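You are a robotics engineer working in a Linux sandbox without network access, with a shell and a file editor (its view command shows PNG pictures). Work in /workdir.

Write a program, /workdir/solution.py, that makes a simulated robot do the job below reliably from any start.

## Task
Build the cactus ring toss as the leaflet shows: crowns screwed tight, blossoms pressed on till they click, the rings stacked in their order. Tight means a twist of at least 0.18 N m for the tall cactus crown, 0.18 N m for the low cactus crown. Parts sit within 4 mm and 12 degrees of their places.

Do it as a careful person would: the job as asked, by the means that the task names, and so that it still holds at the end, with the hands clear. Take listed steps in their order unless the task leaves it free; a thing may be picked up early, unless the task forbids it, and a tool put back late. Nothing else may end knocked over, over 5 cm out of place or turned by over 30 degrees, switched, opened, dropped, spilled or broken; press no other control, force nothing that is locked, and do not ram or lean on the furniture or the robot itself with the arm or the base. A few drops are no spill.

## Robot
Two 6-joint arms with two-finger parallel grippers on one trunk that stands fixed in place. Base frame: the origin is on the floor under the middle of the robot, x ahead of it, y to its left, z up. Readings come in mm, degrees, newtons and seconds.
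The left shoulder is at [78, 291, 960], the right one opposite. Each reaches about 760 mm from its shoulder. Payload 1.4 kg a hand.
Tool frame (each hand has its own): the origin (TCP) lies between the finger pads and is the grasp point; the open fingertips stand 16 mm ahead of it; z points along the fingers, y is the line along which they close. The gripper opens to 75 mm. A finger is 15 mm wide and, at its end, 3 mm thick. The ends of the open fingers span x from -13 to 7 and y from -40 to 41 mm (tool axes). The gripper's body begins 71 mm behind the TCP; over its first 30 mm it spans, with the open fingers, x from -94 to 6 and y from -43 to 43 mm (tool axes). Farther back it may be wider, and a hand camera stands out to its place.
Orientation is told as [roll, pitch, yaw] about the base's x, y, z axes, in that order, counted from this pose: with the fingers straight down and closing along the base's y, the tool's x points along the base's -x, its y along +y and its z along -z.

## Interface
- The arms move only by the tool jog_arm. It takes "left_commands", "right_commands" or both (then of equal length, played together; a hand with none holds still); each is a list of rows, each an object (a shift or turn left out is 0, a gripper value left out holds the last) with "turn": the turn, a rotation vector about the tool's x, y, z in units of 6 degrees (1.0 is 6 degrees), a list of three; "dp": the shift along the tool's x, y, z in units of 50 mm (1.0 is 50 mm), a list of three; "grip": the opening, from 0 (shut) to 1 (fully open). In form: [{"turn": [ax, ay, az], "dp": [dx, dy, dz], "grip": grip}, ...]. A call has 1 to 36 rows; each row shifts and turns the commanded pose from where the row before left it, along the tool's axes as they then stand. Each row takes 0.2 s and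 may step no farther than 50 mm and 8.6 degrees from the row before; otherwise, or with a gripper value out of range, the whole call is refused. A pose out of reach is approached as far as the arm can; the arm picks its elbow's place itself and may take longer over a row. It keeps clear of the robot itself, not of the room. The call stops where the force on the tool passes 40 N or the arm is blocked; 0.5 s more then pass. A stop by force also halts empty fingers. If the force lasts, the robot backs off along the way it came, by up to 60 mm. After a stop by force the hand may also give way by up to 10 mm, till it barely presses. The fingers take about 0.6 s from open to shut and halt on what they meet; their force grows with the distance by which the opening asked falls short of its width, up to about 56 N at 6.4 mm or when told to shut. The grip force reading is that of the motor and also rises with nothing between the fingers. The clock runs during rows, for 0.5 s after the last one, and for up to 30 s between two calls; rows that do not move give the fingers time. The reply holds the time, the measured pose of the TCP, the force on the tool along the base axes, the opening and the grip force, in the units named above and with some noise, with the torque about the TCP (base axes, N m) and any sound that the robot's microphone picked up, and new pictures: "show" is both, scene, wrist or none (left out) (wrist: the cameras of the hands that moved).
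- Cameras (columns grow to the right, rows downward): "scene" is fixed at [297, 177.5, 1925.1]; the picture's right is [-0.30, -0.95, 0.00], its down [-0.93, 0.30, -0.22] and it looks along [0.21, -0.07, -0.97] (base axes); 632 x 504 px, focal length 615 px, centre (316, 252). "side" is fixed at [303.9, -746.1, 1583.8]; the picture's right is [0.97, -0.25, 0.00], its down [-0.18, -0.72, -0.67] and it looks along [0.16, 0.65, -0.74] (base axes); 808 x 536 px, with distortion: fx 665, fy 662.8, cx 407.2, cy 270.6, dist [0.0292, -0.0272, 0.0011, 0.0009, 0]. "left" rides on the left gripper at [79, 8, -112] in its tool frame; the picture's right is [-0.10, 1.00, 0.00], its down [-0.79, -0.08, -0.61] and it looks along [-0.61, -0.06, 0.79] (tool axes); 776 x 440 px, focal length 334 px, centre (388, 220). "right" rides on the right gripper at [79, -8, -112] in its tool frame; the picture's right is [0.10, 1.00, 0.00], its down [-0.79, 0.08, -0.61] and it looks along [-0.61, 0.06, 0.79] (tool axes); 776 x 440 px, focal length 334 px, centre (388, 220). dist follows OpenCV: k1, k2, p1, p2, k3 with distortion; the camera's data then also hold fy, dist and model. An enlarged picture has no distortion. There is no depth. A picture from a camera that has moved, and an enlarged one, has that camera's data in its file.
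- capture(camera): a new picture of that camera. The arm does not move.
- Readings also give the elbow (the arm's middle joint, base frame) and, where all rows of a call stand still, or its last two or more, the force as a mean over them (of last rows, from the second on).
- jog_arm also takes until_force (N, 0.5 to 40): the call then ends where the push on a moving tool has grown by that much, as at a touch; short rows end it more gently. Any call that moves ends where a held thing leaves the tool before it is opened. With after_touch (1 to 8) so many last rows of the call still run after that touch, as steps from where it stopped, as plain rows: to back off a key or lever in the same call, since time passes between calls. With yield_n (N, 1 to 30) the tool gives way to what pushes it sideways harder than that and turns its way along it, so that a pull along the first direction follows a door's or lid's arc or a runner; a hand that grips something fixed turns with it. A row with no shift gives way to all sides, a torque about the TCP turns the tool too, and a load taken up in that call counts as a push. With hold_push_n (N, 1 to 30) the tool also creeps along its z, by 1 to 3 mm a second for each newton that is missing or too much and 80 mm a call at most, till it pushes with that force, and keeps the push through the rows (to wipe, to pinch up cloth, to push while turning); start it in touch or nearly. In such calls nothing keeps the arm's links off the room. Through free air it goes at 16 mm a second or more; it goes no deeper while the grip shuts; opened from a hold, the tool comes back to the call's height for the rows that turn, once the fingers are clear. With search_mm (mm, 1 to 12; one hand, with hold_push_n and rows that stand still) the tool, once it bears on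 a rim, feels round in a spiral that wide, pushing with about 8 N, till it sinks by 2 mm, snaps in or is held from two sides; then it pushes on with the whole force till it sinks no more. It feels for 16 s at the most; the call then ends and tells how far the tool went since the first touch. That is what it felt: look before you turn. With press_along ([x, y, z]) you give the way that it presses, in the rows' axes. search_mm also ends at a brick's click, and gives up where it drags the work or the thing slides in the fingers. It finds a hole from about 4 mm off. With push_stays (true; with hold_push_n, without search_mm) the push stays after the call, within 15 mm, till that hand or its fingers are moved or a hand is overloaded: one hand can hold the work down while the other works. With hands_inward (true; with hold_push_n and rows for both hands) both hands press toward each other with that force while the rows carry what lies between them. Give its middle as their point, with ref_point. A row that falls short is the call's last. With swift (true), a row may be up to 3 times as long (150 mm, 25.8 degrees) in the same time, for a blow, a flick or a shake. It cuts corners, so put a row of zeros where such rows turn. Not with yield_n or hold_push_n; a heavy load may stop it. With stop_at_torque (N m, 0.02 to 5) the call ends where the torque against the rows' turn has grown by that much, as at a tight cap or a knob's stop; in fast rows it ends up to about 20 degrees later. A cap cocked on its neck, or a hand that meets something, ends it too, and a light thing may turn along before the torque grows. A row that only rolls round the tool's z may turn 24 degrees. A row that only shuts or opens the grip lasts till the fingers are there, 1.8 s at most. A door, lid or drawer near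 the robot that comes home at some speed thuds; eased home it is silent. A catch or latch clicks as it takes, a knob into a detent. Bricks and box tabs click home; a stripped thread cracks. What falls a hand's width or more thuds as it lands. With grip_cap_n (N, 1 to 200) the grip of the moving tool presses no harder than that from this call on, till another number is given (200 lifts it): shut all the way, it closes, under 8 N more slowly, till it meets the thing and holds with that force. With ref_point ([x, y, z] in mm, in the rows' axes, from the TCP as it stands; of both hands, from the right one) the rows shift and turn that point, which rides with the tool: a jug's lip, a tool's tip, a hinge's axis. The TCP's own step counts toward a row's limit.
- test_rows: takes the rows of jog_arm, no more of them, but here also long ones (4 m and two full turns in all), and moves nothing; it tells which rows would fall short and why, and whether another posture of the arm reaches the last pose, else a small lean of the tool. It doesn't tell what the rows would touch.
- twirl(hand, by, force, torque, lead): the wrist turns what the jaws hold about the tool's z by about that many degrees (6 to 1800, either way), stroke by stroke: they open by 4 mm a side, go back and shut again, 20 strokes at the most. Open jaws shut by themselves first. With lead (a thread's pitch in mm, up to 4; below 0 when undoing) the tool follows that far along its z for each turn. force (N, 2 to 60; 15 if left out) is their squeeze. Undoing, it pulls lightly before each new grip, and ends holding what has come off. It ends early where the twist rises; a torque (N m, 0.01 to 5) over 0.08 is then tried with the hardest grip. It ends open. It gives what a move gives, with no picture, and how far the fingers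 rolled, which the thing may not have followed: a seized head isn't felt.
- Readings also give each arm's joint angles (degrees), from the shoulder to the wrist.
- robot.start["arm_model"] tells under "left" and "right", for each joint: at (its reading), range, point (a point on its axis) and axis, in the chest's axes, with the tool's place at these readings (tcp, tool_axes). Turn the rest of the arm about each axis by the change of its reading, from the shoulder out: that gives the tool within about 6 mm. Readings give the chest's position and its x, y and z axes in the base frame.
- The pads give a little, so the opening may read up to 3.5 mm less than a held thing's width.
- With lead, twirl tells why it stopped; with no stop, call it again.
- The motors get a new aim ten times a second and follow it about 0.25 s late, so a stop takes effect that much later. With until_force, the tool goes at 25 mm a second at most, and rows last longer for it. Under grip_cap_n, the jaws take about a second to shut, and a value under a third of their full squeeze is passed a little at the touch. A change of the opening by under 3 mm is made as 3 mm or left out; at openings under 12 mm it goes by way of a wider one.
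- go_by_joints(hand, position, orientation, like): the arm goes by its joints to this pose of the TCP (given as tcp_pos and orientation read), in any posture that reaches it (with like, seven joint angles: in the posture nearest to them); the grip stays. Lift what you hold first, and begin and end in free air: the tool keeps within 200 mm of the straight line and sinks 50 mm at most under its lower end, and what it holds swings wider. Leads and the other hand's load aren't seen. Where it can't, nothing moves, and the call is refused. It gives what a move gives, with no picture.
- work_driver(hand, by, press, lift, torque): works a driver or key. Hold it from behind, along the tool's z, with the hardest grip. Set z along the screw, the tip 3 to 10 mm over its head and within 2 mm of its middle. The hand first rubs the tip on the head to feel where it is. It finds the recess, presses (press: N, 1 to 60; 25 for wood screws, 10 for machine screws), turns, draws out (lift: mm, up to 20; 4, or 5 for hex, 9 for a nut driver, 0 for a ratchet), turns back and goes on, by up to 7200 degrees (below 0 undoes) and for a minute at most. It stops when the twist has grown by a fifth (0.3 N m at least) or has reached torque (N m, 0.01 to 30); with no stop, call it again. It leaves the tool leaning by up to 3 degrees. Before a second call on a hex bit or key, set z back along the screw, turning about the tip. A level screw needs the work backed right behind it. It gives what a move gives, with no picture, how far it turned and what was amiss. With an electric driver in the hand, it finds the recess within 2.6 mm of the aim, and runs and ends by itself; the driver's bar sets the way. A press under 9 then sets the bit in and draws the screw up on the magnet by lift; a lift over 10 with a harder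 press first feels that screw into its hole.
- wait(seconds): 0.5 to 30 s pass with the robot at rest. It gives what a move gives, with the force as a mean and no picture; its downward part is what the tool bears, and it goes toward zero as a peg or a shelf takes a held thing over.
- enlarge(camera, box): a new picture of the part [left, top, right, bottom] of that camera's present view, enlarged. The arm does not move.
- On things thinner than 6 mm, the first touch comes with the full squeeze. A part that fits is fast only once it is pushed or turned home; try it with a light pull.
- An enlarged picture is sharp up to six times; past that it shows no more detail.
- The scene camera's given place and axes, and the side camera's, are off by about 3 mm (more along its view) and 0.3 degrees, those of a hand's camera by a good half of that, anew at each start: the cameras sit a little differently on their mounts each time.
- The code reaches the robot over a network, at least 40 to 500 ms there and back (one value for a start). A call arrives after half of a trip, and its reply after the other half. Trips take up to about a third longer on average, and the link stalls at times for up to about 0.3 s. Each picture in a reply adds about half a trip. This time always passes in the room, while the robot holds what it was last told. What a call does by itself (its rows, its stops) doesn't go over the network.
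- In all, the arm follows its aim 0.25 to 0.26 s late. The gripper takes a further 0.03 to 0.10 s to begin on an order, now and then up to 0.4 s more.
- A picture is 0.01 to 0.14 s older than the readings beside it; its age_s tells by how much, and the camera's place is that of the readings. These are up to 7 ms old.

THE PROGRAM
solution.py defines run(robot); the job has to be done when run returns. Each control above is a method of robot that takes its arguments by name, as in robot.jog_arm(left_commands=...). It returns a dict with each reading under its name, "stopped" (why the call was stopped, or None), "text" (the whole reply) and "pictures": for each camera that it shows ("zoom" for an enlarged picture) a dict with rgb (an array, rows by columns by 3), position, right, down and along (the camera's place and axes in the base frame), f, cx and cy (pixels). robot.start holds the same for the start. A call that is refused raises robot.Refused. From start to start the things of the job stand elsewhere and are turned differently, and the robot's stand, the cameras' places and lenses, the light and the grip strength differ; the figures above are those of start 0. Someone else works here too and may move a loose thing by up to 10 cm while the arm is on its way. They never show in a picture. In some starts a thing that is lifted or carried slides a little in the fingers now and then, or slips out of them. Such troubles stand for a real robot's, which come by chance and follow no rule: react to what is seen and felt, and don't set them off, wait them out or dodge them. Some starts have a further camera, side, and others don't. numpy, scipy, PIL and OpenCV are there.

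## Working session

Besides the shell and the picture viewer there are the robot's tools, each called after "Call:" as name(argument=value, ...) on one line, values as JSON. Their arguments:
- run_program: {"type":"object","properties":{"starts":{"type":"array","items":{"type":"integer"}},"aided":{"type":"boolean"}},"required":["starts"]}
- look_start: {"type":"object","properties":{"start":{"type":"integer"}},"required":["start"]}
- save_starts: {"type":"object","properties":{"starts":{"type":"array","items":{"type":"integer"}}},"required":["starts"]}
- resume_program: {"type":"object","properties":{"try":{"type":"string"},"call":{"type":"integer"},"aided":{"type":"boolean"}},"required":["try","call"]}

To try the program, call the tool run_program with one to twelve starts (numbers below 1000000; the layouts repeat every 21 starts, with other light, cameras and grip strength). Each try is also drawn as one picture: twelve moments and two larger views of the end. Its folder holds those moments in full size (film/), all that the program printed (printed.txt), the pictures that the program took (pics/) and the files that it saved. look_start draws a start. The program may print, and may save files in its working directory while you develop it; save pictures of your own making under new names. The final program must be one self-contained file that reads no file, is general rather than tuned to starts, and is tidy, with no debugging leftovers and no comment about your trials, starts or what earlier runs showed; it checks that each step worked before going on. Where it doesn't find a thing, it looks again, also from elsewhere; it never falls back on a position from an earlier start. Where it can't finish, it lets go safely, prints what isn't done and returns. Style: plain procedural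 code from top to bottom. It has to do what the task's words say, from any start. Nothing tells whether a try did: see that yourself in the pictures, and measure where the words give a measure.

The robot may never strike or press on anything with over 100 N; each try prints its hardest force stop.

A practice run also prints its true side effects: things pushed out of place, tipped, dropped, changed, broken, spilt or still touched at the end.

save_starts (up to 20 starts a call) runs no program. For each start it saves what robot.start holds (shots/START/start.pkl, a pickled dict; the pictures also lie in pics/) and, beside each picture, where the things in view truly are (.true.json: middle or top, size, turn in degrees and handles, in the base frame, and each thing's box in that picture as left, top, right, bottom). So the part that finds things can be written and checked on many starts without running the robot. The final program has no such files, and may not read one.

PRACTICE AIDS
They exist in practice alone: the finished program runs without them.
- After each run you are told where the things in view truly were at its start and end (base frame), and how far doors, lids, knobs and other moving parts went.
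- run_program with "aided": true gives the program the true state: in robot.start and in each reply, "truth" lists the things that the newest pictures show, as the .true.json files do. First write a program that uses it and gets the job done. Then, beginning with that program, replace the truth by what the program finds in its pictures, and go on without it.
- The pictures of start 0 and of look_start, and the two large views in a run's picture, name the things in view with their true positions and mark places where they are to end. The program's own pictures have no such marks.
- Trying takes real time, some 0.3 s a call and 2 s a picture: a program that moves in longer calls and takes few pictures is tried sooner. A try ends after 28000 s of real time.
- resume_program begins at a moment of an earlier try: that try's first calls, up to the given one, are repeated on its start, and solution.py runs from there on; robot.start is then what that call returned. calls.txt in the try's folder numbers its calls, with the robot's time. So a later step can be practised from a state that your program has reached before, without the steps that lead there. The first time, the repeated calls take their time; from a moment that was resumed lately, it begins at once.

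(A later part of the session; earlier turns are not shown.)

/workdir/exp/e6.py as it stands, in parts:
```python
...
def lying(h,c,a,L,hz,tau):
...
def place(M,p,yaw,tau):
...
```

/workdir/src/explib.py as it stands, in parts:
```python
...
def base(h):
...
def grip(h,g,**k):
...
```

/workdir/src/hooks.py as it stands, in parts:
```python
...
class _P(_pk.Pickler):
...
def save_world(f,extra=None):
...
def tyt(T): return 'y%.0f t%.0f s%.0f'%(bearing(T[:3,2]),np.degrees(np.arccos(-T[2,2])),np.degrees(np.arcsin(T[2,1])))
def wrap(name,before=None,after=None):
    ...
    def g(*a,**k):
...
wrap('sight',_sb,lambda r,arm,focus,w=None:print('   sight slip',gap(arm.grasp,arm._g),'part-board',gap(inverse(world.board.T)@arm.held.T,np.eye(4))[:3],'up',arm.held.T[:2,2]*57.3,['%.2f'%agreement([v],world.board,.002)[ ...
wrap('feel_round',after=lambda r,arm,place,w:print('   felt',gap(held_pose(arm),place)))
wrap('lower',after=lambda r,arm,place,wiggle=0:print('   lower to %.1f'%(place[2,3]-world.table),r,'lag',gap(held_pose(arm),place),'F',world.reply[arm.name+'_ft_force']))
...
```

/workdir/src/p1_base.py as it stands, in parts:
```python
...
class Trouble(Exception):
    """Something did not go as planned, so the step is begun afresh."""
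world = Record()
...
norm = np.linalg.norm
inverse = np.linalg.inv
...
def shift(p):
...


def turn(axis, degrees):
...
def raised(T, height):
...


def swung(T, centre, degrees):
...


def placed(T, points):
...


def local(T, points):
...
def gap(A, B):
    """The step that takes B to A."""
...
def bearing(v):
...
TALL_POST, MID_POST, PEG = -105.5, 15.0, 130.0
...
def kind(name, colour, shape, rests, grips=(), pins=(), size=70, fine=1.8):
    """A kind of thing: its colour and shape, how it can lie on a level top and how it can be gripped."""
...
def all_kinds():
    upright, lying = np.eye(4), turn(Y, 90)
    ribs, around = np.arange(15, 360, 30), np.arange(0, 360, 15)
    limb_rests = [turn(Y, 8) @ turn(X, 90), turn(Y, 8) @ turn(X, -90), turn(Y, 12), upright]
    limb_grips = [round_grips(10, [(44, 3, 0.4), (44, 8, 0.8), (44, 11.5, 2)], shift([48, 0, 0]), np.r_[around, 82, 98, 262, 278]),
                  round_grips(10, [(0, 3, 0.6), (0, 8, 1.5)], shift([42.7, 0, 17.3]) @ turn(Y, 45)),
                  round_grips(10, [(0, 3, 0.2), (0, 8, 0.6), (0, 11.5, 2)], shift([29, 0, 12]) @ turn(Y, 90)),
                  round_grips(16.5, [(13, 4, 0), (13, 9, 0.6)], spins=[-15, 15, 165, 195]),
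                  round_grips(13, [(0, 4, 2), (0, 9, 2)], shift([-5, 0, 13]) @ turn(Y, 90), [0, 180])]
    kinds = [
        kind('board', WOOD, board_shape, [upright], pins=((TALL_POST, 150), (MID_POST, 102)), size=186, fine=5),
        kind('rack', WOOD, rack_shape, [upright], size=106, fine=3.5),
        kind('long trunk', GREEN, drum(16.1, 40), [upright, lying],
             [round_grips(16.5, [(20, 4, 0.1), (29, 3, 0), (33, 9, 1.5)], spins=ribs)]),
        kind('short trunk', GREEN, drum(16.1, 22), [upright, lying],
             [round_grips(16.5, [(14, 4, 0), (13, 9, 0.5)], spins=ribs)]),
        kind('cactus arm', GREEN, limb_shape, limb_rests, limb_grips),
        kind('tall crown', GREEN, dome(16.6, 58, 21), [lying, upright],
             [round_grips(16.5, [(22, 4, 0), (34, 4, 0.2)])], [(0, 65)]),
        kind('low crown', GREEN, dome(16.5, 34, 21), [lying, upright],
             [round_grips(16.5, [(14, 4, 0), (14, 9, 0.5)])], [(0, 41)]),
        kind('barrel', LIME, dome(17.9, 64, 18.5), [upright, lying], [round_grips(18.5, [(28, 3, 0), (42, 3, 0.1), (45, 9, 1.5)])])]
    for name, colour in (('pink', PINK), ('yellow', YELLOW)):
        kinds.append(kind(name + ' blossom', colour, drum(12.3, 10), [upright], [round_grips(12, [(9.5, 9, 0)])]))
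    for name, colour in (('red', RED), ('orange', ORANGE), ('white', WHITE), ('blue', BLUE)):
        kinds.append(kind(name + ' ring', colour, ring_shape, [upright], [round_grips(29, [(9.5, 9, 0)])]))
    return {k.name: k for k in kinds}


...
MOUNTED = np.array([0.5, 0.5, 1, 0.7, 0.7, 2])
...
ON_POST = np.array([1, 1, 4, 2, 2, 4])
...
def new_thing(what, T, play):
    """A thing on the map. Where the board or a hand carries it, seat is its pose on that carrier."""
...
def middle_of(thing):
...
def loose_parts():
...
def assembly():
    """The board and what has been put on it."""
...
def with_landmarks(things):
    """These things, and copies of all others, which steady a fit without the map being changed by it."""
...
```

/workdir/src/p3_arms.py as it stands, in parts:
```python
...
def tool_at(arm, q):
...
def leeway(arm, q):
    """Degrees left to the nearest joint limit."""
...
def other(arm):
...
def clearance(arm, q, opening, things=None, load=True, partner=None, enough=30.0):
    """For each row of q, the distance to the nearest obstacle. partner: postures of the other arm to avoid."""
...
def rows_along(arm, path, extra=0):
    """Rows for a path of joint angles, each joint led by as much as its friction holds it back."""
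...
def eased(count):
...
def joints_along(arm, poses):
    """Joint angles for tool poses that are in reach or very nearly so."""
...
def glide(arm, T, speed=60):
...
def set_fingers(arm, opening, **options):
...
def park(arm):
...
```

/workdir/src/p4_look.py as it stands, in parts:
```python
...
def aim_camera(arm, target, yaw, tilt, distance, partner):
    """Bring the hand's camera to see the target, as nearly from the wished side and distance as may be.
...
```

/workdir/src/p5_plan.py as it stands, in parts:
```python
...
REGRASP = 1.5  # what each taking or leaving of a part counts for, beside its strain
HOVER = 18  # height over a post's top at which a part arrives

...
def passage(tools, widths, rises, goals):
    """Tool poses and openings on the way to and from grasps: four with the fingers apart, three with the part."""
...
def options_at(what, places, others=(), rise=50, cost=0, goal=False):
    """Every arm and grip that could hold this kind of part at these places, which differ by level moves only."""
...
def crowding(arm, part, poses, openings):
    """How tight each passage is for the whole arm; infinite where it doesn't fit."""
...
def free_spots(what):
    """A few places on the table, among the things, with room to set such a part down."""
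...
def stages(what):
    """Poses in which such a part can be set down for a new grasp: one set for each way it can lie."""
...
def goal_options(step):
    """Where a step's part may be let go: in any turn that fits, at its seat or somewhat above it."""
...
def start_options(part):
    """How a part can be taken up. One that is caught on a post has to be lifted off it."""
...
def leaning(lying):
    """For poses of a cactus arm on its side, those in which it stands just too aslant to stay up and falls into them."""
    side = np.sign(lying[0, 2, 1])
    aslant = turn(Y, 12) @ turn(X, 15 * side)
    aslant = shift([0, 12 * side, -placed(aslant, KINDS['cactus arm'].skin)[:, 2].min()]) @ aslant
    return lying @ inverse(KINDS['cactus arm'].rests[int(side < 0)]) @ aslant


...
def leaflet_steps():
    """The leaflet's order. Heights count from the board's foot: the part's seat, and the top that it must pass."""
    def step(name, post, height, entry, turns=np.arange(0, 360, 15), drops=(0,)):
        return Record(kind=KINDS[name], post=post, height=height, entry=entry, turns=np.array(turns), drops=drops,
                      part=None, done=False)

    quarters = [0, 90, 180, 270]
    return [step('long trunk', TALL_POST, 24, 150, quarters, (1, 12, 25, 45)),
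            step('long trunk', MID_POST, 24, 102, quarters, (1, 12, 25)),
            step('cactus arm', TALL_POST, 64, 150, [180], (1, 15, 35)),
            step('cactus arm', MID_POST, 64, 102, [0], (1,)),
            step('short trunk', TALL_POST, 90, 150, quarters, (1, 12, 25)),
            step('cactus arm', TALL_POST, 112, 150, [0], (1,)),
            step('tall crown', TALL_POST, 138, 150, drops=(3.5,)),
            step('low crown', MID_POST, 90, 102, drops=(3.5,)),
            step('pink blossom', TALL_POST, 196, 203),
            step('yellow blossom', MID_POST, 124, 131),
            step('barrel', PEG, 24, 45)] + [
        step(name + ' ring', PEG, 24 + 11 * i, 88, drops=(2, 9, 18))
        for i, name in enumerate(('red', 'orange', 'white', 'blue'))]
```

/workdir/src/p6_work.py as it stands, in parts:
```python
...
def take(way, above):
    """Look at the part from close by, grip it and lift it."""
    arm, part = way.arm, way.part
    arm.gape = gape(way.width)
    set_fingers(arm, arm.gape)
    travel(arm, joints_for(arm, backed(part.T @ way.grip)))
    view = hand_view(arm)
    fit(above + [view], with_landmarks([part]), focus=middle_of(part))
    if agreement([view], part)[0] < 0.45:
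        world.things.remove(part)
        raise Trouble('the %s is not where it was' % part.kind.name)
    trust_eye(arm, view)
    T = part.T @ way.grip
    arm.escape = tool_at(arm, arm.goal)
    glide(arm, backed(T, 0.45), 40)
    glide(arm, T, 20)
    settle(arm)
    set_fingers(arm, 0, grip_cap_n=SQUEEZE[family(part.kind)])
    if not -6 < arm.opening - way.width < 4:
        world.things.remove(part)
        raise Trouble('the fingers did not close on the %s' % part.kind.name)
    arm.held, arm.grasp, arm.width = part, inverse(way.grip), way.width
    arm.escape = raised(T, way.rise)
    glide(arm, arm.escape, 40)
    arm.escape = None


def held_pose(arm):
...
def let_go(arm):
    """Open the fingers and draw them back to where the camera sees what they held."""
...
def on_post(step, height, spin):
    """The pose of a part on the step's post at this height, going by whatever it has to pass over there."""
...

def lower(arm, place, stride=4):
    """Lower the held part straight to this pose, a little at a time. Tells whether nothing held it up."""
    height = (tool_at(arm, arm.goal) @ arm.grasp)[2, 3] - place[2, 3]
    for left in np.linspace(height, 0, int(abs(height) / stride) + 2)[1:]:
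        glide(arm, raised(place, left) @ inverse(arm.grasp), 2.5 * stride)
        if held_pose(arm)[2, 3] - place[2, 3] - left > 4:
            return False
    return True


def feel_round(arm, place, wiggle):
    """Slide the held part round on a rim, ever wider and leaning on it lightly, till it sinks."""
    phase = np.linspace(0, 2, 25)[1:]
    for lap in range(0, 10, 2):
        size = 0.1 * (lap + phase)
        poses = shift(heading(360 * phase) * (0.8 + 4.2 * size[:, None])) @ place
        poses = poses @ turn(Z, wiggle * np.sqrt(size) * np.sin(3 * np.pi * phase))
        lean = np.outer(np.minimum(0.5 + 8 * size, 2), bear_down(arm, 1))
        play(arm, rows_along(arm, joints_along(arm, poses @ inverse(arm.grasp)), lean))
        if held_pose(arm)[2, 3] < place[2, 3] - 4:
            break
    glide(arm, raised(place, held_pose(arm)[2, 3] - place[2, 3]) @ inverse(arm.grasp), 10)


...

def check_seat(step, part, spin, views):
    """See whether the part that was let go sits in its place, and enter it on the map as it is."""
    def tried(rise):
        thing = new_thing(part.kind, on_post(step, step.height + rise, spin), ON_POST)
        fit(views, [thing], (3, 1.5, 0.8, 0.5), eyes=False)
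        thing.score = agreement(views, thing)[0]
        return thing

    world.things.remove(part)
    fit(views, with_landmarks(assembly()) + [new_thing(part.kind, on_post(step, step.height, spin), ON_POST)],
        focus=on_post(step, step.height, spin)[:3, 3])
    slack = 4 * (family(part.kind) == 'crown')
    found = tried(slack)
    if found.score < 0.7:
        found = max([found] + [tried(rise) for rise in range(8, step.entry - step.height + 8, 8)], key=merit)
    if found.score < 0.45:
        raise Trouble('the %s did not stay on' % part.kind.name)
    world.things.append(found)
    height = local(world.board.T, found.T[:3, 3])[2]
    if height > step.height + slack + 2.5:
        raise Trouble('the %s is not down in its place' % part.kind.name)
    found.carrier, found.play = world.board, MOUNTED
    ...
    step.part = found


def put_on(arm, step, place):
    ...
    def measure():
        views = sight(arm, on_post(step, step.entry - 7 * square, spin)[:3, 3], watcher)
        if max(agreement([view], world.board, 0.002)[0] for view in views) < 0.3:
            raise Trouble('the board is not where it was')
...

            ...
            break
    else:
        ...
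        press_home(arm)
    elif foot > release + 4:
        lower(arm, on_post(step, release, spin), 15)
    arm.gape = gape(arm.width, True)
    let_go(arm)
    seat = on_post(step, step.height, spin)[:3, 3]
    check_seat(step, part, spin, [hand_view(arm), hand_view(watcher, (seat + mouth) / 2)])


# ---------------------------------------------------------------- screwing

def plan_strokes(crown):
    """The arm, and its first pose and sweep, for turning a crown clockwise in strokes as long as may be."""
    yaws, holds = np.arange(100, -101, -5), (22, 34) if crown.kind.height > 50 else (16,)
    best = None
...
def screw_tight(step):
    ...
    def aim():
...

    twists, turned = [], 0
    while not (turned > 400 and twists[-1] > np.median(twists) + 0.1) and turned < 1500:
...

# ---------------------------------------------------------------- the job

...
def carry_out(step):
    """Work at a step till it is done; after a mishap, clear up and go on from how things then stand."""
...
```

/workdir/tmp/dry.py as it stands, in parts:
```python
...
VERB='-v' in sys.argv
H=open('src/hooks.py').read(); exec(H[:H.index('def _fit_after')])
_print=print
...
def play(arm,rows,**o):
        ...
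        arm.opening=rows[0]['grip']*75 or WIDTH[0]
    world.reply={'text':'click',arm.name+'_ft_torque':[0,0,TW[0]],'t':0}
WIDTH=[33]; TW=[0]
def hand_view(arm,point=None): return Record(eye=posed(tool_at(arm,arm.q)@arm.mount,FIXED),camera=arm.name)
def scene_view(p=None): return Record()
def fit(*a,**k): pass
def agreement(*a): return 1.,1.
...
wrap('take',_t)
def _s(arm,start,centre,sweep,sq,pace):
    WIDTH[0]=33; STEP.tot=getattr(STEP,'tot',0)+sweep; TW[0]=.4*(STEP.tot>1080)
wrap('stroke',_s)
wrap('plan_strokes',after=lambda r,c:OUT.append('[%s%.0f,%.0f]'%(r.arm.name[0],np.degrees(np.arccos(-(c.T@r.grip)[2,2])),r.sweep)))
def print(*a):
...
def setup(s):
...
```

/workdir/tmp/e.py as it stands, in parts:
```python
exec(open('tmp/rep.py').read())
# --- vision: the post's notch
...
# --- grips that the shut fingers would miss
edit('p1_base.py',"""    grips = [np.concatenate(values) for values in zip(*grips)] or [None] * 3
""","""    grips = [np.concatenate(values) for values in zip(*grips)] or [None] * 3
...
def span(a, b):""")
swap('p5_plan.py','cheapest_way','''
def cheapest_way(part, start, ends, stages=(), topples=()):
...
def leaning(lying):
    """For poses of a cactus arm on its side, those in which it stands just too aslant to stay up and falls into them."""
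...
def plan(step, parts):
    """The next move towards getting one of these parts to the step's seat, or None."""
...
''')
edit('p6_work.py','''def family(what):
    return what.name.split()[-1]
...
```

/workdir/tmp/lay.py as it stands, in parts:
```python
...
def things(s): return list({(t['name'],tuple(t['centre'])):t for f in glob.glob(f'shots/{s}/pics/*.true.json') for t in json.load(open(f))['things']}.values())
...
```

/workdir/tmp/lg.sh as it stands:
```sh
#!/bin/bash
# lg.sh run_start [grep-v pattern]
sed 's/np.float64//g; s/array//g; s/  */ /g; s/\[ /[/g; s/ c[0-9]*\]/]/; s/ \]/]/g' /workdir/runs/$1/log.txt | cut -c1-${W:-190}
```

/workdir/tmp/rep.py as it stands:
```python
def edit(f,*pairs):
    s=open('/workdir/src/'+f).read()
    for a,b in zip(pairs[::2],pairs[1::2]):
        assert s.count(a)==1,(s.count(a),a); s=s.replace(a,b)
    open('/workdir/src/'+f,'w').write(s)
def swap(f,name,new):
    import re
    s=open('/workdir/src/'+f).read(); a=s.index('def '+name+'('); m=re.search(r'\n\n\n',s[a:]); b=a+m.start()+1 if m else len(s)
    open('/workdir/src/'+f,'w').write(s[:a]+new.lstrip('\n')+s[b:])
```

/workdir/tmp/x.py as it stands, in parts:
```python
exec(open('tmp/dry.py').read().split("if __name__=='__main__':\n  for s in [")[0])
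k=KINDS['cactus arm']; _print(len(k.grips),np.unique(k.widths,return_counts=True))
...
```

```bash
cd /workdir; cat > tmp/e1.py <<'EOF'
exec(open('tmp/rep.py').read())
edit('p1_base.py',"shift([-5, 0, 13]) @ turn(Y, 90), [0, 180])]","shift([-5, 0, 12.6]) @ turn(Y, 90), [90, 270])]")
swap('p6_work.py','lower','''
def lower(arm, place, stride=4):
    """Lower the held part straight to this pose, a stride at a time. Tells whether nothing held it up."""
    height = (tool_at(arm, arm.goal) @ arm.grasp)[2, 3] - place[2, 3]
    for left in np.linspace(height, 0, int(abs(height) / stride) + 2)[1:]:
        glide(arm, raised(place, left) @ inverse(arm.grasp), 2.5 * stride)
        if held_pose(arm)[2, 3] - place[2, 3] - left > (stride if left else 4):
            return False
    return True
''')
edit('p6_work.py',"def feel_round(arm, place, wiggle):","def feel_round(arm, place, wiggle, laps=10):","for lap in range(0, 10, 2):","for lap in range(0, laps, 2):")
swap('p6_work.py','check_seat','''
def find_on_post(step, spin, views):
    """The step's part, fitted to these views on its post. Its rise tells how far it stands above its seat."""
    def tried(rise):
        thing = new_thing(step.kind, on_post(step, step.height + rise, spin), ON_POST)
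        fit(views, [thing], (3, 1.5, 0.8, 0.5), eyes=False)
        thing.score = agreement(views, thing)[0]
        thing.rise = local(world.board.T, thing.T[:3, 3])[2] - step.height
        return thing

    seat = on_post(step, step.height, spin)
    fit(views, with_landmarks(assembly()) + [new_thing(step.kind, seat, ON_POST)], focus=seat[:3, 3])
    found = tried(0)
    if found.score < 0.7:
        found = max([found] + [tried(rise) for rise in range(8, int(step.entry - step.height) + 8, 8)], key=merit)
    return found


def check_seat(arm, step, spin):
    """See whether the part that was let go sits in its place, and enter it on the map as it is."""
    watcher = other(arm)
    middle = on_post(step, step.height + step.kind.middle[2], spin)[:3, 3]
    found = find_on_post(step, spin, [hand_view(arm), hand_view(watcher, middle)])
    if found.score < 0.6 or found.rise > 2.5:
        world.things.append(found)
        park(arm)
        aim_camera(watcher, middle, bearing(middle - watcher.base[:3, 3]), 62, 230, arm.q[None])
        views = [hand_view(watcher), hand_view(watcher, middle), scene_view(middle)]
        world.things.remove(found)
        found = find_on_post(step, spin, views)
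    if found.score < 0.45:
        raise Trouble('the %s did not stay on' % step.kind.name)
    world.things.append(found)
    if found.rise > 2.5:
        raise Trouble('the %s is not down in its place' % step.kind.name)
    found.carrier, found.play = world.board, MOUNTED
    found.seat = shift([step.post, 0, step.height]) @ turn(Z, spin)
    step.part = found
''')
edit('p6_work.py',"if max(agreement([view], world.board, 0.002)[0] for view in views) < 0.3:","if agreement(views, world.board, 0.002)[0] < 0.4:",
'''    elif foot > release + 4:
        lower(arm, on_post(step, release, spin), 15)
''','''    elif foot > release + 4:
        for _ in range(3):
            if lower(arm, on_post(step, release, spin), 15):
                break
            feel_round(arm, on_post(step, held_pose(arm)[2, 3] - world.board.T[2, 3], spin), 5, laps=2)
''','''    seat = on_post(step, step.height, spin)[:3, 3]
    check_seat(step, part, spin, [hand_view(arm), hand_view(watcher, (seat + mouth) / 2)])
''','''    world.things.remove(part)
    check_seat(arm, step, spin)
''')
swap('p6_work.py','stroke','''
def stroke(arm, start, centre, sweep, pace, torque):
    """Grip, turn clockwise about the centre, let go and swing back. Gives the angle, and whether the torque ended it."""
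    shares = eased(int(sweep / pace) + 2)
    poses = raised(swung(start, centre, -sweep * shares), -shares)
    set_fingers(arm, 0, grip_cap_n=40)
    if not 28 < arm.opening < 38:
        raise Trouble('the fingers did not close on the crown')
    try:
        play(arm, rows_along(arm, joints_along(arm, poses)), stop_at_torque=torque)
    except Trouble as trouble:
        if 'torque' not in str(trouble):
            raise
    resisted, angle = bool(world.reply['stopped']), gap(start, tool_at(arm, arm.q))[5]
    set_fingers(arm, arm.gape)
    poses = swung(start, centre, angle * (eased(int(abs(angle) / 7) + 2) - 1))
    play(arm, rows_along(arm, joints_along(arm, poses)))
    return angle, resisted
''')
s=open('src/p6_work.py').read()
a=s.index("    twists, turned = [], 0"); b=s.index("# ---------------------------------------------------------------- the job")
s=s[:a]+'''    strokes = firm = 0
    while firm < 3 and step.turned < 2 * THREAD:
        if strokes % 5 == 0 or firm:
            start, centre = aim()
        pace = 3 if firm or THREAD - 60 < step.turned + way.sweep < THREAD + 300 else 6
        angle, resisted = stroke(arm, start, centre, way.sweep, pace, TIGHT + (0.08 if firm else 0.04))
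        strokes, firm = strokes + 1, resisted * (firm + 1 if angle < 20 else 1)
        step.turned += max(angle, 10)
    let_go(arm)
    if not firm:
        crown.carrier, step.part, step.turned = None, None, 0
        raise Trouble('the %s has not taken the thread' % crown.kind.name)
    if step.turned < 0.65 * THREAD:
        raise Trouble('the %s turns hard before it is down' % crown.kind.name)
    crown.seat[2, 3] -= LEAD
    crown.play, step.done = MOUNTED, True


'''+s[b:]
s=s.replace('''# ---------------------------------------------------------------- screwing
''','''# ---------------------------------------------------------------- screwing

THREAD, TIGHT = 1080, 0.18  # degrees till a crown is down, and N m

''')
open('src/p6_work.py','w').write(s)
edit('p5_plan.py',"part=None, done=False)","part=None, turned=0, done=False)",
"step('tall crown', TALL_POST, 138, 150, drops=(3.5,)),","step('tall crown', TALL_POST, 138 + LEAD, 150),",
"step('low crown', MID_POST, 90, 102, drops=(3.5,)),","step('low crown', MID_POST, 90 + LEAD, 102),",
"HOVER = 18 ","LEAD = 3.7  # how far a crown sinks as it is screwed down\nHOVER = 18 ")
s=open('src/hooks.py').read()
import re
s=re.sub(r"wrap\('check_seat'.*\n","wrap('find_on_post',after=lambda r,step,spin,views:print('   on post',step.kind.name,gap(r.T,on_post(step,step.height,spin)),'%.2f'%r.score))\n",s)
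s=re.sub(r"wrap\('stroke'.*\n","wrap('stroke',after=lambda r,arm,start,centre,sweep,pace,tq:print('   stroke %.0f'%r[0],r[1],pace,'board %.1f'%bearing(world.board.T[:3,0]),'z',['%.1f'%(t.T[2,3]-world.table) for t in assembly() if 'crown' in t.kind.name]))\n",s)
s=s.replace("lambda r,arm,place,w:print('   felt'","lambda r,arm,place,w,**k:print('   felt'")
open('src/hooks.py','w').write(s)
s=open('tmp/dry.py').read()
a=s.index("def _s(arm"); b=s.index("wrap('plan_strokes'")
s=s[:a]+'''def _s(arm,start,centre,sweep,pace,tq): WIDTH[0]=33
wrap('stroke',_s)
_st=stroke
def stroke(*a):
    r=_st(*a); return (5,True) if STEP.turned>1080 else r
'''+s[b:]
s=s.replace("world.reply={'text':'click',","world.reply={'text':'click','stopped':None,")
open('tmp/dry.py','w').write(s)
EOF
python tmp/e1.py; cat tmp/loose.py | head -8; (timeout 550 python tmp/dry.py 3 14 15 > tmp/dA.txt 2>&1 & timeout 550 python tmp/dry.py 10 1 16 > tmp/dB.txt 2>&1; wait); cat tmp/dA.txt tmp/dB.txt
```

```text
import sys; sys.path[:0]=['src','tmp']; from replay import *; from lay import things as truth
exec(code()); exec(open('src/draw.py').read())
src=open('tmp/tf.py').read(); exec(src[src.index('class Fake'):src.index("if __name__")])
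class Loose(Fake):
    def __init__(s,d):
        L=load(d); Fake.__init__(s,unpack(L[0][2])); s.cap={}; s.zoom=[]; s.n=0
        for n,kw,r in L[1:]:
            if n=='capture': s.cap.setdefault(kw['camera'],[]).append(r)
3 * 612  0:l48/48v12 1:r41/42 2:l37>l18/72 3:l24/66 4:l36/36 5:{no way to take the cac}{no way to take the cac}{no way to take the cac}FAIL 6:r30/60[l48,80] 7:l18/72[l78,40] 8:l47/48 9:l48/48 10:r43/42 11:r36/36v9 12:r30/30v9 13:r30/30v9 14:r30/30 | sim 1393s cpu 25s
14 * 504  0:l55/54 1:r37/36 2:r39>r30/60 3:r38/60 4:l36/36 5:{no way to take the cac}{no way to take the cac}{no way to take the cac}FAIL 6:r18/72[r42,80] 7:r30/60[r42,30] 8:r47/48 9:r30/30 10:l50>{no free way for the le}l44>{no free way for the le}l50>{no free way for the le}FAIL 11:r48/48v9 12:r18/18{no free way for the ri}r24/24 13:{no free way for the ri}{no free way for the ri}{no free way for the ri}FAIL 14:{no free way for the ri}{no free way for the ri}{no free way for the ri}FAIL | sim 1319s cpu 37s
15 * 561  0:r55/54 1:{no way to take the lon}{no way to take the lon}{no way to take the lon}FAIL 2:l28/42 3:l5/48 4:l30/30 5:{no way to take the cac}{no way to take the cac}{no way to take the cac}FAIL 6:r23/66[l36,80] 7:r19>l24/66[l48,30] 8:l42/42 9:l48/48 10:r57/54 11:r48/48v9 12:r35/36v9 13:r36/36v9 14:r30/30v9 | sim 1372s cpu 26s
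10 * 527  0:r54/54 1:r9>r42/42 2:l8>r50/66 3:l7/84 4:r47/48 5:{no way to take the cac}{no way to take the cac}{no way to take the cac}FAIL 6:r18>l30/60[l36,80] 7:l13>l30/60[l48,30] 8:l36/36 9:r47/48 10:l48/48 11:r42/42v9 12:r12/12 13:{no free way for the ri}{no free way for the ri}{no free way for the ri}FAIL 14:{no free way for the ri}{no free way for the ri}{no free way for the ri}FAIL | sim 1431s cpu 38s
1 * 570  0:r55/54 1:l42/42 2:l42>{no free way for the le}l45>{no free way for the le}l49>r49/66v15 3:{no way to take the cac}{no way to take the cac}{no way to take the cac}FAIL 4:l35/36 5:{no way to take the cac}{no way to take the cac}{no way to take the cac}FAIL 6:l24/66[l48,80] 7:l30/60[l48,30] 8:l42/42 9:l42/42 10:r38/36 11:r42/42v9 12:r36/36v9 13:r42/42v9 14:r48/48v9 | sim 1369s cpu 35s
16 * 474  0:r56/54 1:l37/36 2:r12>l18/72 3:{no way to take the cac}{no way to take the cac}{no way to take the cac}FAIL 4:l35/36 5:{no way to take the cac}{no way to take the cac}{no way to take the cac}FAIL 6:r30/60[l36,80] 7:l31>l30/60[l36,30] 8:l29/30 9:l29/30 10:l7/6 11:{no free way for the le}{no free way for the le}{no free way for the le}FAIL 12:{no free way for the le}{no free way for the le}{no free way for the le}FAIL 13:{no free way for the le}{no free way for the le}{no free way for the le}FAIL 14:{no free way for the le}{no free way for the le}{no free way for the le}FAIL | sim 1178s cpu 40s
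```

```bash
cd /workdir; cat > tmp/d5.py <<'EOF'
exec(open('tmp/dry.py').read().split("if __name__=='__main__':\n  for s in [")[0])
np.set_printoptions(precision=1,suppress=True,linewidth=200)
def preset(s,k):
    global STEP
    setup(s); steps=leaflet_steps()
    for STEP in steps[:k]:
        ps=[t for t in loose_parts() if t.kind is STEP.kind]; part=min(ps,key=lambda t:min(norm((middle_of(t)-a.base[:3,3])[:2]) for a in world.arms))
        part.seat=shift([STEP.post,0,STEP.height])@turn(Z,STEP.turns[0]); part.T=world.board.T@part.seat; part.carrier=world.board
    STEP=steps[k]; return STEP
if __name__=='__main__':
  for s in (3,14,15,10):
    st=preset(s,5); g=goal_options(st); K=st.kind
    parts=[t for t in loose_parts() if t.kind is K]; so=start_options(parts[0])
    G=g[0]; P=G.places[G.place]; cr=[]
    for h,arm in enumerate(world.arms):
        m=np.flatnonzero(G.hand==h)
        if len(m): cr.append(crowding(arm,parts[0],*passage(P[m]@K.grips[G.grip[m]],K.widths[G.grip[m]],G.rises[G.place[m]],True)))
    cr=np.concatenate(cr) if cr else np.zeros(0)
    _print(s,'goal',len(G.cost),'roomy',(cr<np.inf).sum(),'start',len(so.cost),middle_of(parts[0]),'board yaw',bearing(world.board.T[:3,0]))
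    ok=G.grip[cr<np.inf] if len(cr) else []
    res=[options_at(K,p) for p in stages(K)]
    _print('  stage grips',[len(set(r.grip)) for r in res],'common',[len(set(r.grip)&set(ok)) for r in res])
    for i in list(ok)[:8]: _print('   ',i,K.grips[i][:3,3],tyt(K.grips[i]),K.widths[i])
EOF
python tmp/d5.py
```

```text
3 goal 508 roomy 426 start 16 [723.4 344.3 757.9] board yaw -95.58195918856592
  stage grips [155, 155] common [0, 30]
    71 [45.2 -0.8 44.8] y15 t84 s0 20.0
    72 [45.1 -0.8 44.5] y15 t90 s0 20.0
    100 [46.1 -1.1 46.1] y30 t54 s0 20.0
    101 [45.9 -1.2 45.9] y30 t60 s0 20.0
    102 [45.8 -1.3 45.6] y30 t66 s0 20.0
    103 [45.6 -1.4 45.4] y30 t72 s0 20.0
    104 [45.5 -1.4 45.1] y30 t78 s0 20.0
    105 [45.5 -1.5 44.8] y30 t84 s0 20.0
14 goal 1201 roomy 644 start 159 [397.5 114.  744.5] board yaw -86.7224904896637
  stage grips [155, 155] common [0, 30]
    35 [45.1  0.  44.8] y0 t84 s0 20.0
    65 [46.1 -0.5 46.3] y15 t48 s0 20.0
    66 [45.9 -0.6 46.1] y15 t54 s0 20.0
    67 [45.7 -0.6 45.9] y15 t60 s0 20.0
    68 [45.5 -0.7 45.6] y15 t66 s0 20.0
    69 [45.4 -0.7 45.4] y15 t72 s0 20.0
    70 [45.3 -0.7 45.1] y15 t78 s0 20.0
    71 [45.2 -0.8 44.8] y15 t84 s0 20.0
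15 goal 834 roomy 549 start 626 [413.  196.1 742.3] board yaw -89.87480249425055
  stage grips [155, 155] common [0, 30]
    69 [45.4 -0.7 45.4] y15 t72 s0 20.0
    70 [45.3 -0.7 45.1] y15 t78 s0 20.0
    71 [45.2 -0.8 44.8] y15 t84 s0 20.0
    72 [45.1 -0.8 44.5] y15 t90 s0 20.0
    98 [46.6 -0.8 46.5] y30 t42 s0 20.0
    99 [46.3 -1.  46.3] y30 t48 s0 20.0
    100 [46.1 -1.1 46.1] y30 t54 s0 20.0
    101 [45.9 -1.2 45.9] y30 t60 s0 20.0
10 goal 907 roomy 591 start 6 [617.8 293.6 740.1] board yaw -90.40456800688463
  stage grips [155, 155] common [0, 30]
    69 [45.4 -0.7 45.4] y15 t72 s0 20.0
    70 [45.3 -0.7 45.1] y15 t78 s0 20.0
    71 [45.2 -0.8 44.8] y15 t84 s0 20.0
    72 [45.1 -0.8 44.5] y15 t90 s0 20.0
    98 [46.6 -0.8 46.5] y30 t42 s0 20.0
    99 [46.3 -1.  46.3] y30 t48 s0 20.0
    100 [46.1 -1.1 46.1] y30 t54 s0 20.0
    101 [45.9 -1.2 45.9] y30 t60 s0 20.0
```

```bash
cd /workdir; cat > tmp/d6.py <<'EOF'
exec(open('tmp/d5.py').read().split("if __name__=='__main__':\n  for s in (")[0])
for s in (15,14):
    st=preset(s,5); g=goal_options(st); K=st.kind
    parts=[t for t in loose_parts() if t.kind is K]; so=start_options(parts[0])
    res=[options_at(K,p) for p in stages(K)]; top=[options_at(K,leaning(r.places),cost=.5) for r in res]
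    _print(s,len(parts),parts[0].T[2,:3],[len(set(r.grip)) for r in top],[[len(set(a.grip)&set(b.grip)) for b in res+top+g] for a in [so]+res+top])
    _print([len(r.places) for r in res], free_spots(K))
    w=plan(st,parts); _print(w and w.cost)
EOF
python tmp/d6.py
```

```text
15 1 [-0.3 -0.7  0.6] [1600, 1600] [[0, 44, 354, 519, 254], [155, 0, 36, 0, 0], [0, 155, 0, 36, 30], [36, 0, 1600, 1307, 325], [0, 36, 1307, 1600, 476]]
[75, 75] [[ 400.    60.   716.8]
 [ 320.   100.   716.8]
 [ 500.  -320.   716.8]
 [ 300.   240.   716.8]
 [ 620.  -300.   716.8]]
4.267832973997926
14 1 [ 0.2 -1.  -0.1] [1600, 1600] [[0, 75, 0, 32, 28], [155, 0, 36, 0, 0], [0, 155, 0, 36, 30], [36, 0, 1600, 1307, 543], [0, 36, 1307, 1600, 690]]
[60, 60] [[ 340. -100.  725.]
 [ 280.  180.  725.]
 [ 380. -180.  725.]
 [ 620.   40.  725.]]
7.099039801485324
```

```bash
cd /workdir; cat > tmp/d6.py <<'EOF'
exec(open('tmp/d5.py').read().split("if __name__=='__main__':\n  for s in (")[0])
def upto(s,k):
    global STEP
    setup(s); steps=leaflet_steps()
    for STEP in steps[:k]:
        carry_out(STEP)
        if not STEP.done:
            for a in world.arms: a.held=a.escape=None
            if not STEP.part:
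                part=[t for t in loose_parts() if t.kind is STEP.kind][0]; part.seat=shift([STEP.post,0,STEP.height])@turn(Z,STEP.turns[0]); part.T=world.board.T@part.seat; part.carrier=world.board
    STEP=steps[k]; return STEP
if __name__=='__main__':
  for s in (15,14,3,10):
    st=upto(s,5); g=goal_options(st); K=st.kind
    parts=[t for t in loose_parts() if t.kind is K]; so=start_options(parts[0])
    res=[options_at(K,p) for p in stages(K)]; top=[options_at(K,leaning(r.places),cost=.5) for r in res]
    _print(s,len(parts),middle_of(parts[0]),parts[0].T[2,:3],len(so.cost),[len(set(r.grip)) for r in top],[[len(set(a.grip)&set(b.grip)) for b in res+top+g] for a in [so]+res+top])
    w=plan(st,parts); _print(w and w.cost)
EOF
python tmp/d6.py
```

```text
15 1 [262.1 302.7 730.5] [-0.2  1.  -0. ] 91 [1600, 1600] [[85, 0, 25, 0, 0], [155, 0, 36, 0, 0], [0, 155, 0, 36, 30], [36, 0, 1600, 1307, 325], [0, 36, 1307, 1600, 476]]
None
14 1 [222.7 131.3 739.1] [-0.1 -1.   0. ] 204 [1600, 1600] [[0, 142, 0, 33, 28], [155, 0, 36, 0, 0], [0, 155, 0, 36, 30], [36, 0, 1600, 1307, 543], [0, 36, 1307, 1600, 690]]
None
3 1 [723.4 344.3 757.9] [-0.1  1.   0. ] 16 [1600, 1600] [[8, 0, 16, 0, 0], [155, 0, 36, 0, 0], [0, 155, 0, 36, 30], [36, 0, 1600, 1307, 115], [0, 36, 1307, 1600, 260]]
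None
10 1 [617.8 293.6 740.1] [-0.1  1.   0. ] 6 [1600, 1600] [[4, 0, 0, 0, 0], [155, 0, 36, 0, 0], [0, 155, 0, 36, 30], [36, 0, 1600, 1307, 342], [0, 36, 1307, 1600, 495]]
None
```

```bash
cd /workdir; W=150 tmp/lg.sh 022_start14 | sed -n '/STEP 2/,$p' | head -30; W=150 tmp/lg.sh 022_start3 | sed -n '/STEP 2/,$p' | head -30; ls runs/022_start14 runs/022_start14/film; cat tmp/ov.py
```

```text
[134 t235] STEP 2 cactus arm
[137 t250] survey 1 things 17 board (([504.2, -133.3]), (-86.7)) [('long trunk', (0.67))]
[140 t250] take left cactus arm [299.3 221.1 739.2] y115 t3 s1 -> stage [358.5 -117.2 741.7] y-36 t2 s0 cost 10.3
[143 t263] fit eyes [-1.3 0.5 0.9 -0.1 0.2 -0.] cactus arm 0.97
[149 t272] cactus arm: the fingers did not close on the cactus arm
[154 t280] survey 2 things 17 board (([504.1, -133.4]), (-86.8)) [('long trunk', (0.67))]
[156 t280] take left cactus arm [298.2 220.9 738.9] y-90 t3 s1 -> stage [318.5 82.8 741.7] y144 t4 s0 cost 12.2
[159 t292] fit eyes [-1.5 0.6 1.2 -0.1 0.1 -0.] cactus arm 0.97
[165 t301] cactus arm: the fingers did not close on the cactus arm
[170 t309] survey 2 things 17 board (([504.2, -133.3]), (-86.8)) [('long trunk', (0.67))]
[172 t309] take left cactus arm [299. 220.6 738.9] y112 t3 s1 -> stage [358.5 -117.2 741.7] y-36 t2 s0 cost 11.8
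[175 t321] fit eyes [-1.4 0.4 0.9 -0.1 0.1 0.] cactus arm 0.96
[180 t329] cactus arm: the fingers did not close on the cactus arm
[181 t334] END 0 1 2FAIL!!!
[130 t243] STEP 2 cactus arm
[133 t258] survey 1 things 17 board (([611.6, 36.]), (-95.5)) [('long trunk', (0.72)), ('long trunk', (0.65))]
[135 t258] take left cactus arm [319.6 278.1 745.4] y-42 t48 s-0 -> stage [421.7 184.2 736.7] y-121 t42 s-12 cost 10.2
[138 t270] fit eyes [-1.3 -0.8 1.4 0.1 0.1 -0.] cactus arm 0.95
[142 t278] held 19.2
[144 t286] fit eyes [-0.6 -1. 1.2 -0.1 0.1 -0.2] cactus arm 0.69
[144 t286] sight slip [-0.6 -0.4 -0.3 1. -0.2 0.2] part-board [-130.1 -202.2 50.4] up [-10.6 7.8] 
[151 t297] survey 2 things 17 board (([611.6, 35.9]), (-95.6)) [('long trunk', (0.72)), ('long trunk', (0.65))]
[152 t297] take left cactus arm [723.4 344.3 757.9] y34 t55 s16 -> stage [295.5 269.1 736.7] y-89 t39 s12 cost 10.5
[155 t310] fit eyes [1.1 -1.5 0.3 0. -0.2 0.1] cactus arm 0.78
[160 t319] held 19.4
[163 t330] fit eyes [0.8 -0.9 0.9 -0.1 -0. 0.1] cactus arm 0.98
[163 t330] sight slip [-1.2 0.7 -0.9 0.1 -0.6 -0.7] part-board [-200.9 -341.8 49.7] up [12. 4.3] 
[167 t335] SAYS ['heard: thud, thud']
[171 t341] survey 3 things 16 board (([611.6, 35.9]), (-95.6)) [('long trunk', (0.72)), ('long trunk', (0.65))]
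[173 t341] take left cactus arm [367.6 171.2 746.] y28 t47 s0 -> stage [302. 260.1 736.7] y143 t42 s-12 cost 10.7
[174 t349] cactus arm: no free way for the left arm
[176 t349] survey 2 things 16 board (([611.6, 35.9]), (-95.6)) [('long trunk', (0.72)), ('long trunk', (0.65))]
[178 t349] take left cactus arm [665.4 286.6 757.9] y-18 t37 s1 -> stage [371.3 296.2 748.5] y6 t36 s0 cost 11.5
[179 t357] cactus arm: no free way for the left arm
[181 t357] survey 2 things 16 board (([611.6, 36.]), (-95.5)) [('long trunk', (0.72)), ('long trunk', (0.65))]
[183 t357] take left cactus arm [665.4 286.6 757.9] y-8 t37 s8 -> stage [371.3 296.2 748.5] y16 t37 s7 cost 13.1
[186 t371] fit eyes [0.4 -0.8 -0.5 0.1 -0.2 -0.] cactus arm 0.96
[190 t378] held 19.2
[190 t378] cactus arm: no free way for the left arm
[190 t378] Traceback (most recent call last):
 File "solution.py", line 1923, in run
 try: _run(_Rec(robot))
 ~~~~^^^^^^^^^^^^^
 File "solution.py", line 1891, in run
runs/022_start14:
calls.txt
film
film.png
log.txt
o
pics
printed.txt
rec.pkl
solution.py
w_00.pkl
w_01.pkl
w_02.pkl
w_map.pkl

runs/022_start14/film:
00_0s.png
01_21s.png
02_42s.png
03_63s.png
04_117s.png
05_142s.png
06_167s.png
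07_195s.png
08_230s.png
09_263s.png
10_295s.png
11_334s.png
# overlays: ov.py run_start [mm=150] n1 n2 ...
import sys,pickle,glob; sys.path[:0]=['src']; from replay import *
exec(code()); exec(open('src/draw.py').read()); H=open('src/hooks.py').read(); exec(H[:H.index('def tyt')])
ims=[]; mm=150; size=300; raw=lab=False; world.tints={}
for a in sys.argv[1:]:
    if a.startswith('mm='): mm=int(a[3:])
    elif a.startswith('px='): size=int(a[3:])
    elif a=='raw': raw=True
    elif a=='lab': lab=True
    elif 'start' in a: d=a
    else:
        vs,ts,c=pickle.load(open('runs/%s/o/%04d.pkl'%(d,int(a)),'rb'))
        ts=[new_thing(KINDS[n],T,FIXED) for n,T,s in ts]
        for cam,j,f,ce,T in vs:
            im=crop(Record(rgb=cv2.imdecode(j,1),f=f,centre=ce,eye=Record(T=T)),c,[] if raw else ts,size,mm); im=im[::-1,::-1].copy() if cam!='scene' else im; cv2.putText(im,a+' '+cam,(2,size-4),0,.45,(255,255,255),1); ims.append(im)
            if lab:
                tf=glob.glob('runs/%s/w_map.pkl'%d)[0]; load_world(tf,None); L=PAL[colour_labels(cv2.imdecode(j,1),cam)][...,::-1].copy(); ims.append(crop(Record(rgb=L,f=f,centre=ce,eye=Record(T=T)),c,[],size,mm)[::-1,::-1])
sheet(ims,min(len(ims),1200//size))
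```

```bash
cd /workdir; cat > tmp/d7.py <<'EOF'
exec(open('tmp/d5.py').read().split("if __name__=='__main__':\n  for s in (")[0])
st=preset(15,5); g=goal_options(st); K=st.kind
res=[options_at(K,p) for p in stages(K)]
def lean2(lying,pitch,lean,up=0):
    side = np.sign(lying[0, 2, 1])
    aslant = turn(Y, pitch) @ turn(X, lean * side)
    aslant = shift([0, 12 * side, up-placed(aslant, K.skin)[:, 2].min()]) @ aslant
    return lying @ inverse(K.rests[int(side < 0)]) @ aslant
for pitch,lean,up in ((12,4,0),(12,8,0),(12,12,0),(12,12,4),(12,15,8),(0,12,0),(0,20,0),(30,12,0),(45,12,0),(-20,20,0)):
    top=options_at(K,lean2(res[1].places,pitch,lean,up)); c=sorted(set(top.grip)&set(res[0].grip))
    _print(pitch,lean,up,len(c),[(K.grips[i][:3,3].round().tolist(),tyt(K.grips[i]),'%.1f %.1f'%(top.cost[top.grip==i].min(),res[0].cost[res[0].grip==i].min())) for i in c[:3]])
L=res[0].places[0]
import collections
_print(collections.Counter((tuple(K.grips[i][:3,3].round(-1)),int(round(np.degrees(np.arccos(-(L@K.grips[i])[2,2]))*-np.sign((L@K.grips[i])[2,0])/12))*12) for i in set(res[0].grip)))
EOF
python tmp/d7.py | sed 's/np.float64//g' | cut -c1-1500
```

```text
12 4 0 12 [([47.0, 6.0, 49.0], 'y-82 t42 s0', '2.4 2.0'), ([47.0, 6.0, 49.0], 'y-82 t60 s0', '2.5 2.0'), ([48.0, 9.0, 51.0], 'y-90 t42 s0', '3.0 2.7')]
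12 8 0 6 [([48.0, 8.0, 52.0], 'y-90 t36 s0', '2.9 2.7'), ([46.0, 9.0, 51.0], 'y-75 t42 s0', '3.0 2.7'), ([46.0, 8.0, 52.0], 'y-75 t36 s0', '3.0 2.7')]
12 12 0 3 [([46.0, 8.0, 52.0], 'y-75 t36 s0', '3.1 2.7'), ([47.0, 8.0, 52.0], 'y-82 t36 s0', '3.0 2.6'), ([47.0, 8.0, 52.0], 'y-82 t54 s0', '3.3 2.7')]
12 12 4 4 [([48.0, 8.0, 52.0], 'y-90 t36 s0', '3.0 2.7'), ([46.0, 8.0, 52.0], 'y-75 t36 s0', '3.1 2.7'), ([47.0, 8.0, 52.0], 'y-82 t36 s0', '3.0 2.6')]
12 15 8 4 [([48.0, 8.0, 52.0], 'y-90 t36 s0', '3.0 2.7'), ([46.0, 8.0, 52.0], 'y-75 t36 s0', '3.1 2.7'), ([47.0, 8.0, 52.0], 'y-82 t36 s0', '3.1 2.6')]
0 12 0 7 [([48.0, 9.0, 51.0], 'y-90 t42 s0', '2.9 2.7'), ([48.0, 8.0, 52.0], 'y-90 t36 s0', '2.8 2.7'), ([46.0, 9.0, 51.0], 'y-75 t42 s0', '2.9 2.7')]
0 20 0 0 []
30 12 0 1 [([47.0, 8.0, 52.0], 'y-82 t54 s0', '4.4 2.7')]
45 12 0 2 [([46.0, 9.0, 51.0], 'y-75 t60 s0', '6.1 2.7'), ([47.0, 8.0, 52.0], 'y-82 t54 s0', '6.2 2.7')]
-20 20 0 2 [([48.0, 8.0, 52.0], 'y-90 t36 s0', '3.7 2.7'), ([47.0, 8.0, 52.0], 'y-82 t36 s0', '3.7 2.6')]
Counter({(((50.0), (10.0), (40.0)), 12): 15, (((50.0), (10.0), (50.0)), -12): 11, (((50.0), (10.0), (40.0)), 24): 11, (((50.0), (10.0), (50.0)), -24): 9, (((50.0), (10.0), (50.0)), 24): 9, (((50.0), (10.0), (40.0)), 0): 8, (((50.0), (10.0), (50.0)), 36): 8, (((50.0), (10.0), (50.0)), 48): 7, (((50.0), (10.0), (50.0)), 0): 6, (((50.0), (10.0), (40.0)), 36): 6, (((-10.0), (0.0), (10.0)), 12): 4, (((-10.0), (10.0), (10.0)), 12): 4, (((40.0), (10.0), (40.0)), 12): 4, (((-10.0), (0.0), (10.0)), 0): 3, (((50.0), (10.0), (50.0)), -36): 3, (((-10.0), (10.0), (10.0)), 0): 3, (((50.0), (10.0), (40.0)), -12): 3, (((50.0), (10.0), (50.0)), 12): 3, (((-10.0), (0.0), (10.0)), -24): 2, (((-10.0), (0.0), (10.0)), -12): 2, (((-0.0), (0.0), (10.0)), 24): 2, (((-0.0), (0.0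), (10.0)), 36): 2, (((-0.0), (0.0), (10.0)), 48): 2, (((-0.0), (0.0), (10.0)), -24): 2, (((-0.0), (0.0), (10.0)), -12): 2, (((-10.0), (0.0), (10.0)), 24): 2, (((-10.0), (10.0), (10.0)), -24): 2, (((-10.0), (10.0), (10.0)), -12): 2, (((-0.0), (10.0), (10.0)), 24): 2, (((-0.0), (10.0), (10.0)), 36): 2, (((-0.0), (10.0), (10.0)), 48): 2, (((-0.0), (10.0), (10.0)), -24): 2, (((-0.0), (10.0), (10.0)), -12): 2, (((-10.0), (10.0), (10.0)), 24): 2, (((50.0), (10.0), (50.0)), 60): 2, (((-0.0), (0.0), (10.0)), 0): 1, (((0.0), (10.0), (10.0)), 60): 1, (((-0.0), (10.0), (10.0)), 0): 1, (((-0.0), (10.0), (10.0)), -36): 1})
```

```bash
cd /workdir; python - <<'EOF'
exec(open('tmp/rep.py').read())
edit('p5_plan.py',"turn(X, 15 * side)","turn(X, 8 * side)")
EOF
cat > tmp/dryhook.py <<'EOF'
import traceback
def _ra(r,arm,goal):
    if r is None and VERB:
        ends=np.array([arm.goal,goal]); fr=[f.name for f in traceback.extract_stack()][-6:-2]
        _print('ROUTE',fr,arm.name,bool(arm.held),'clear',clearance(arm,ends,arm.opening).round(1),clearance(arm,ends,arm.opening,partner=other(arm).q[None]).round(1),'lee',leeway(arm,ends).round(1),tool_at(arm,ends)[:,:3,3].round(),[tyt(T) for T in tool_at(arm,ends)])
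        save_world('tmp/rf_%d.pkl'%len(glob.glob('tmp/rf_*')),(arm.name,goal))
wrap('route',after=_ra)
EOF
rm tmp/rf_*; (timeout 550 python tmp/dry.py -v 14 1 > tmp/dA.txt 2>&1 ; timeout 550 python tmp/dry.py -v 10 16 > tmp/dB.txt 2>&1; wait); cat tmp/dA.txt tmp/dB.txt | tr -s ' ' | tr -d '\n' | sed 's/ROUTE/\nROUTE/g' | cut -c1-600 | awk '!s[substr($0,1,60)]++'
```

```text
ROUTE ['advance', 'g', 'take', 'travel'] left False clear [30. 18.] [30. 18.] lee [ 9.9 49.4] [[ 228. 547. 1033.] [ 672. 107. 810.]] ['y48 t10 s-1', 'y-2 t50 s1']
ROUTE ['carry_out', 'advance', 'put_on', 'travel'] right True clear [30. 10.] [30. 10.] lee [38.7 27.5] [[ 350. -272. 793.] [ 511. -262. 849.]] ['y-15 t18 s0', 'y-72 t18 s-0']
ROUTE ['advance', 'survey', 'park', 'travel'] right False clear [13.1 30. ] [13.1 30. ] lee [32.3 9.9] [[ 509. -278. 843.] [ 222. -562. 1037.]] ['y78 t24 s0', 'y-50 t13 s1']
ROUTE ['advance', 'survey', 'park', 'travel'] left False clear [ 3.3 30. ] [ 3.3 30. ] lee [24.5 9.9] [[ 476. 127. 871.] [ 219. 544. 1033.]] ['y-104 t6 s0', 'y52 t10 s-0']
```

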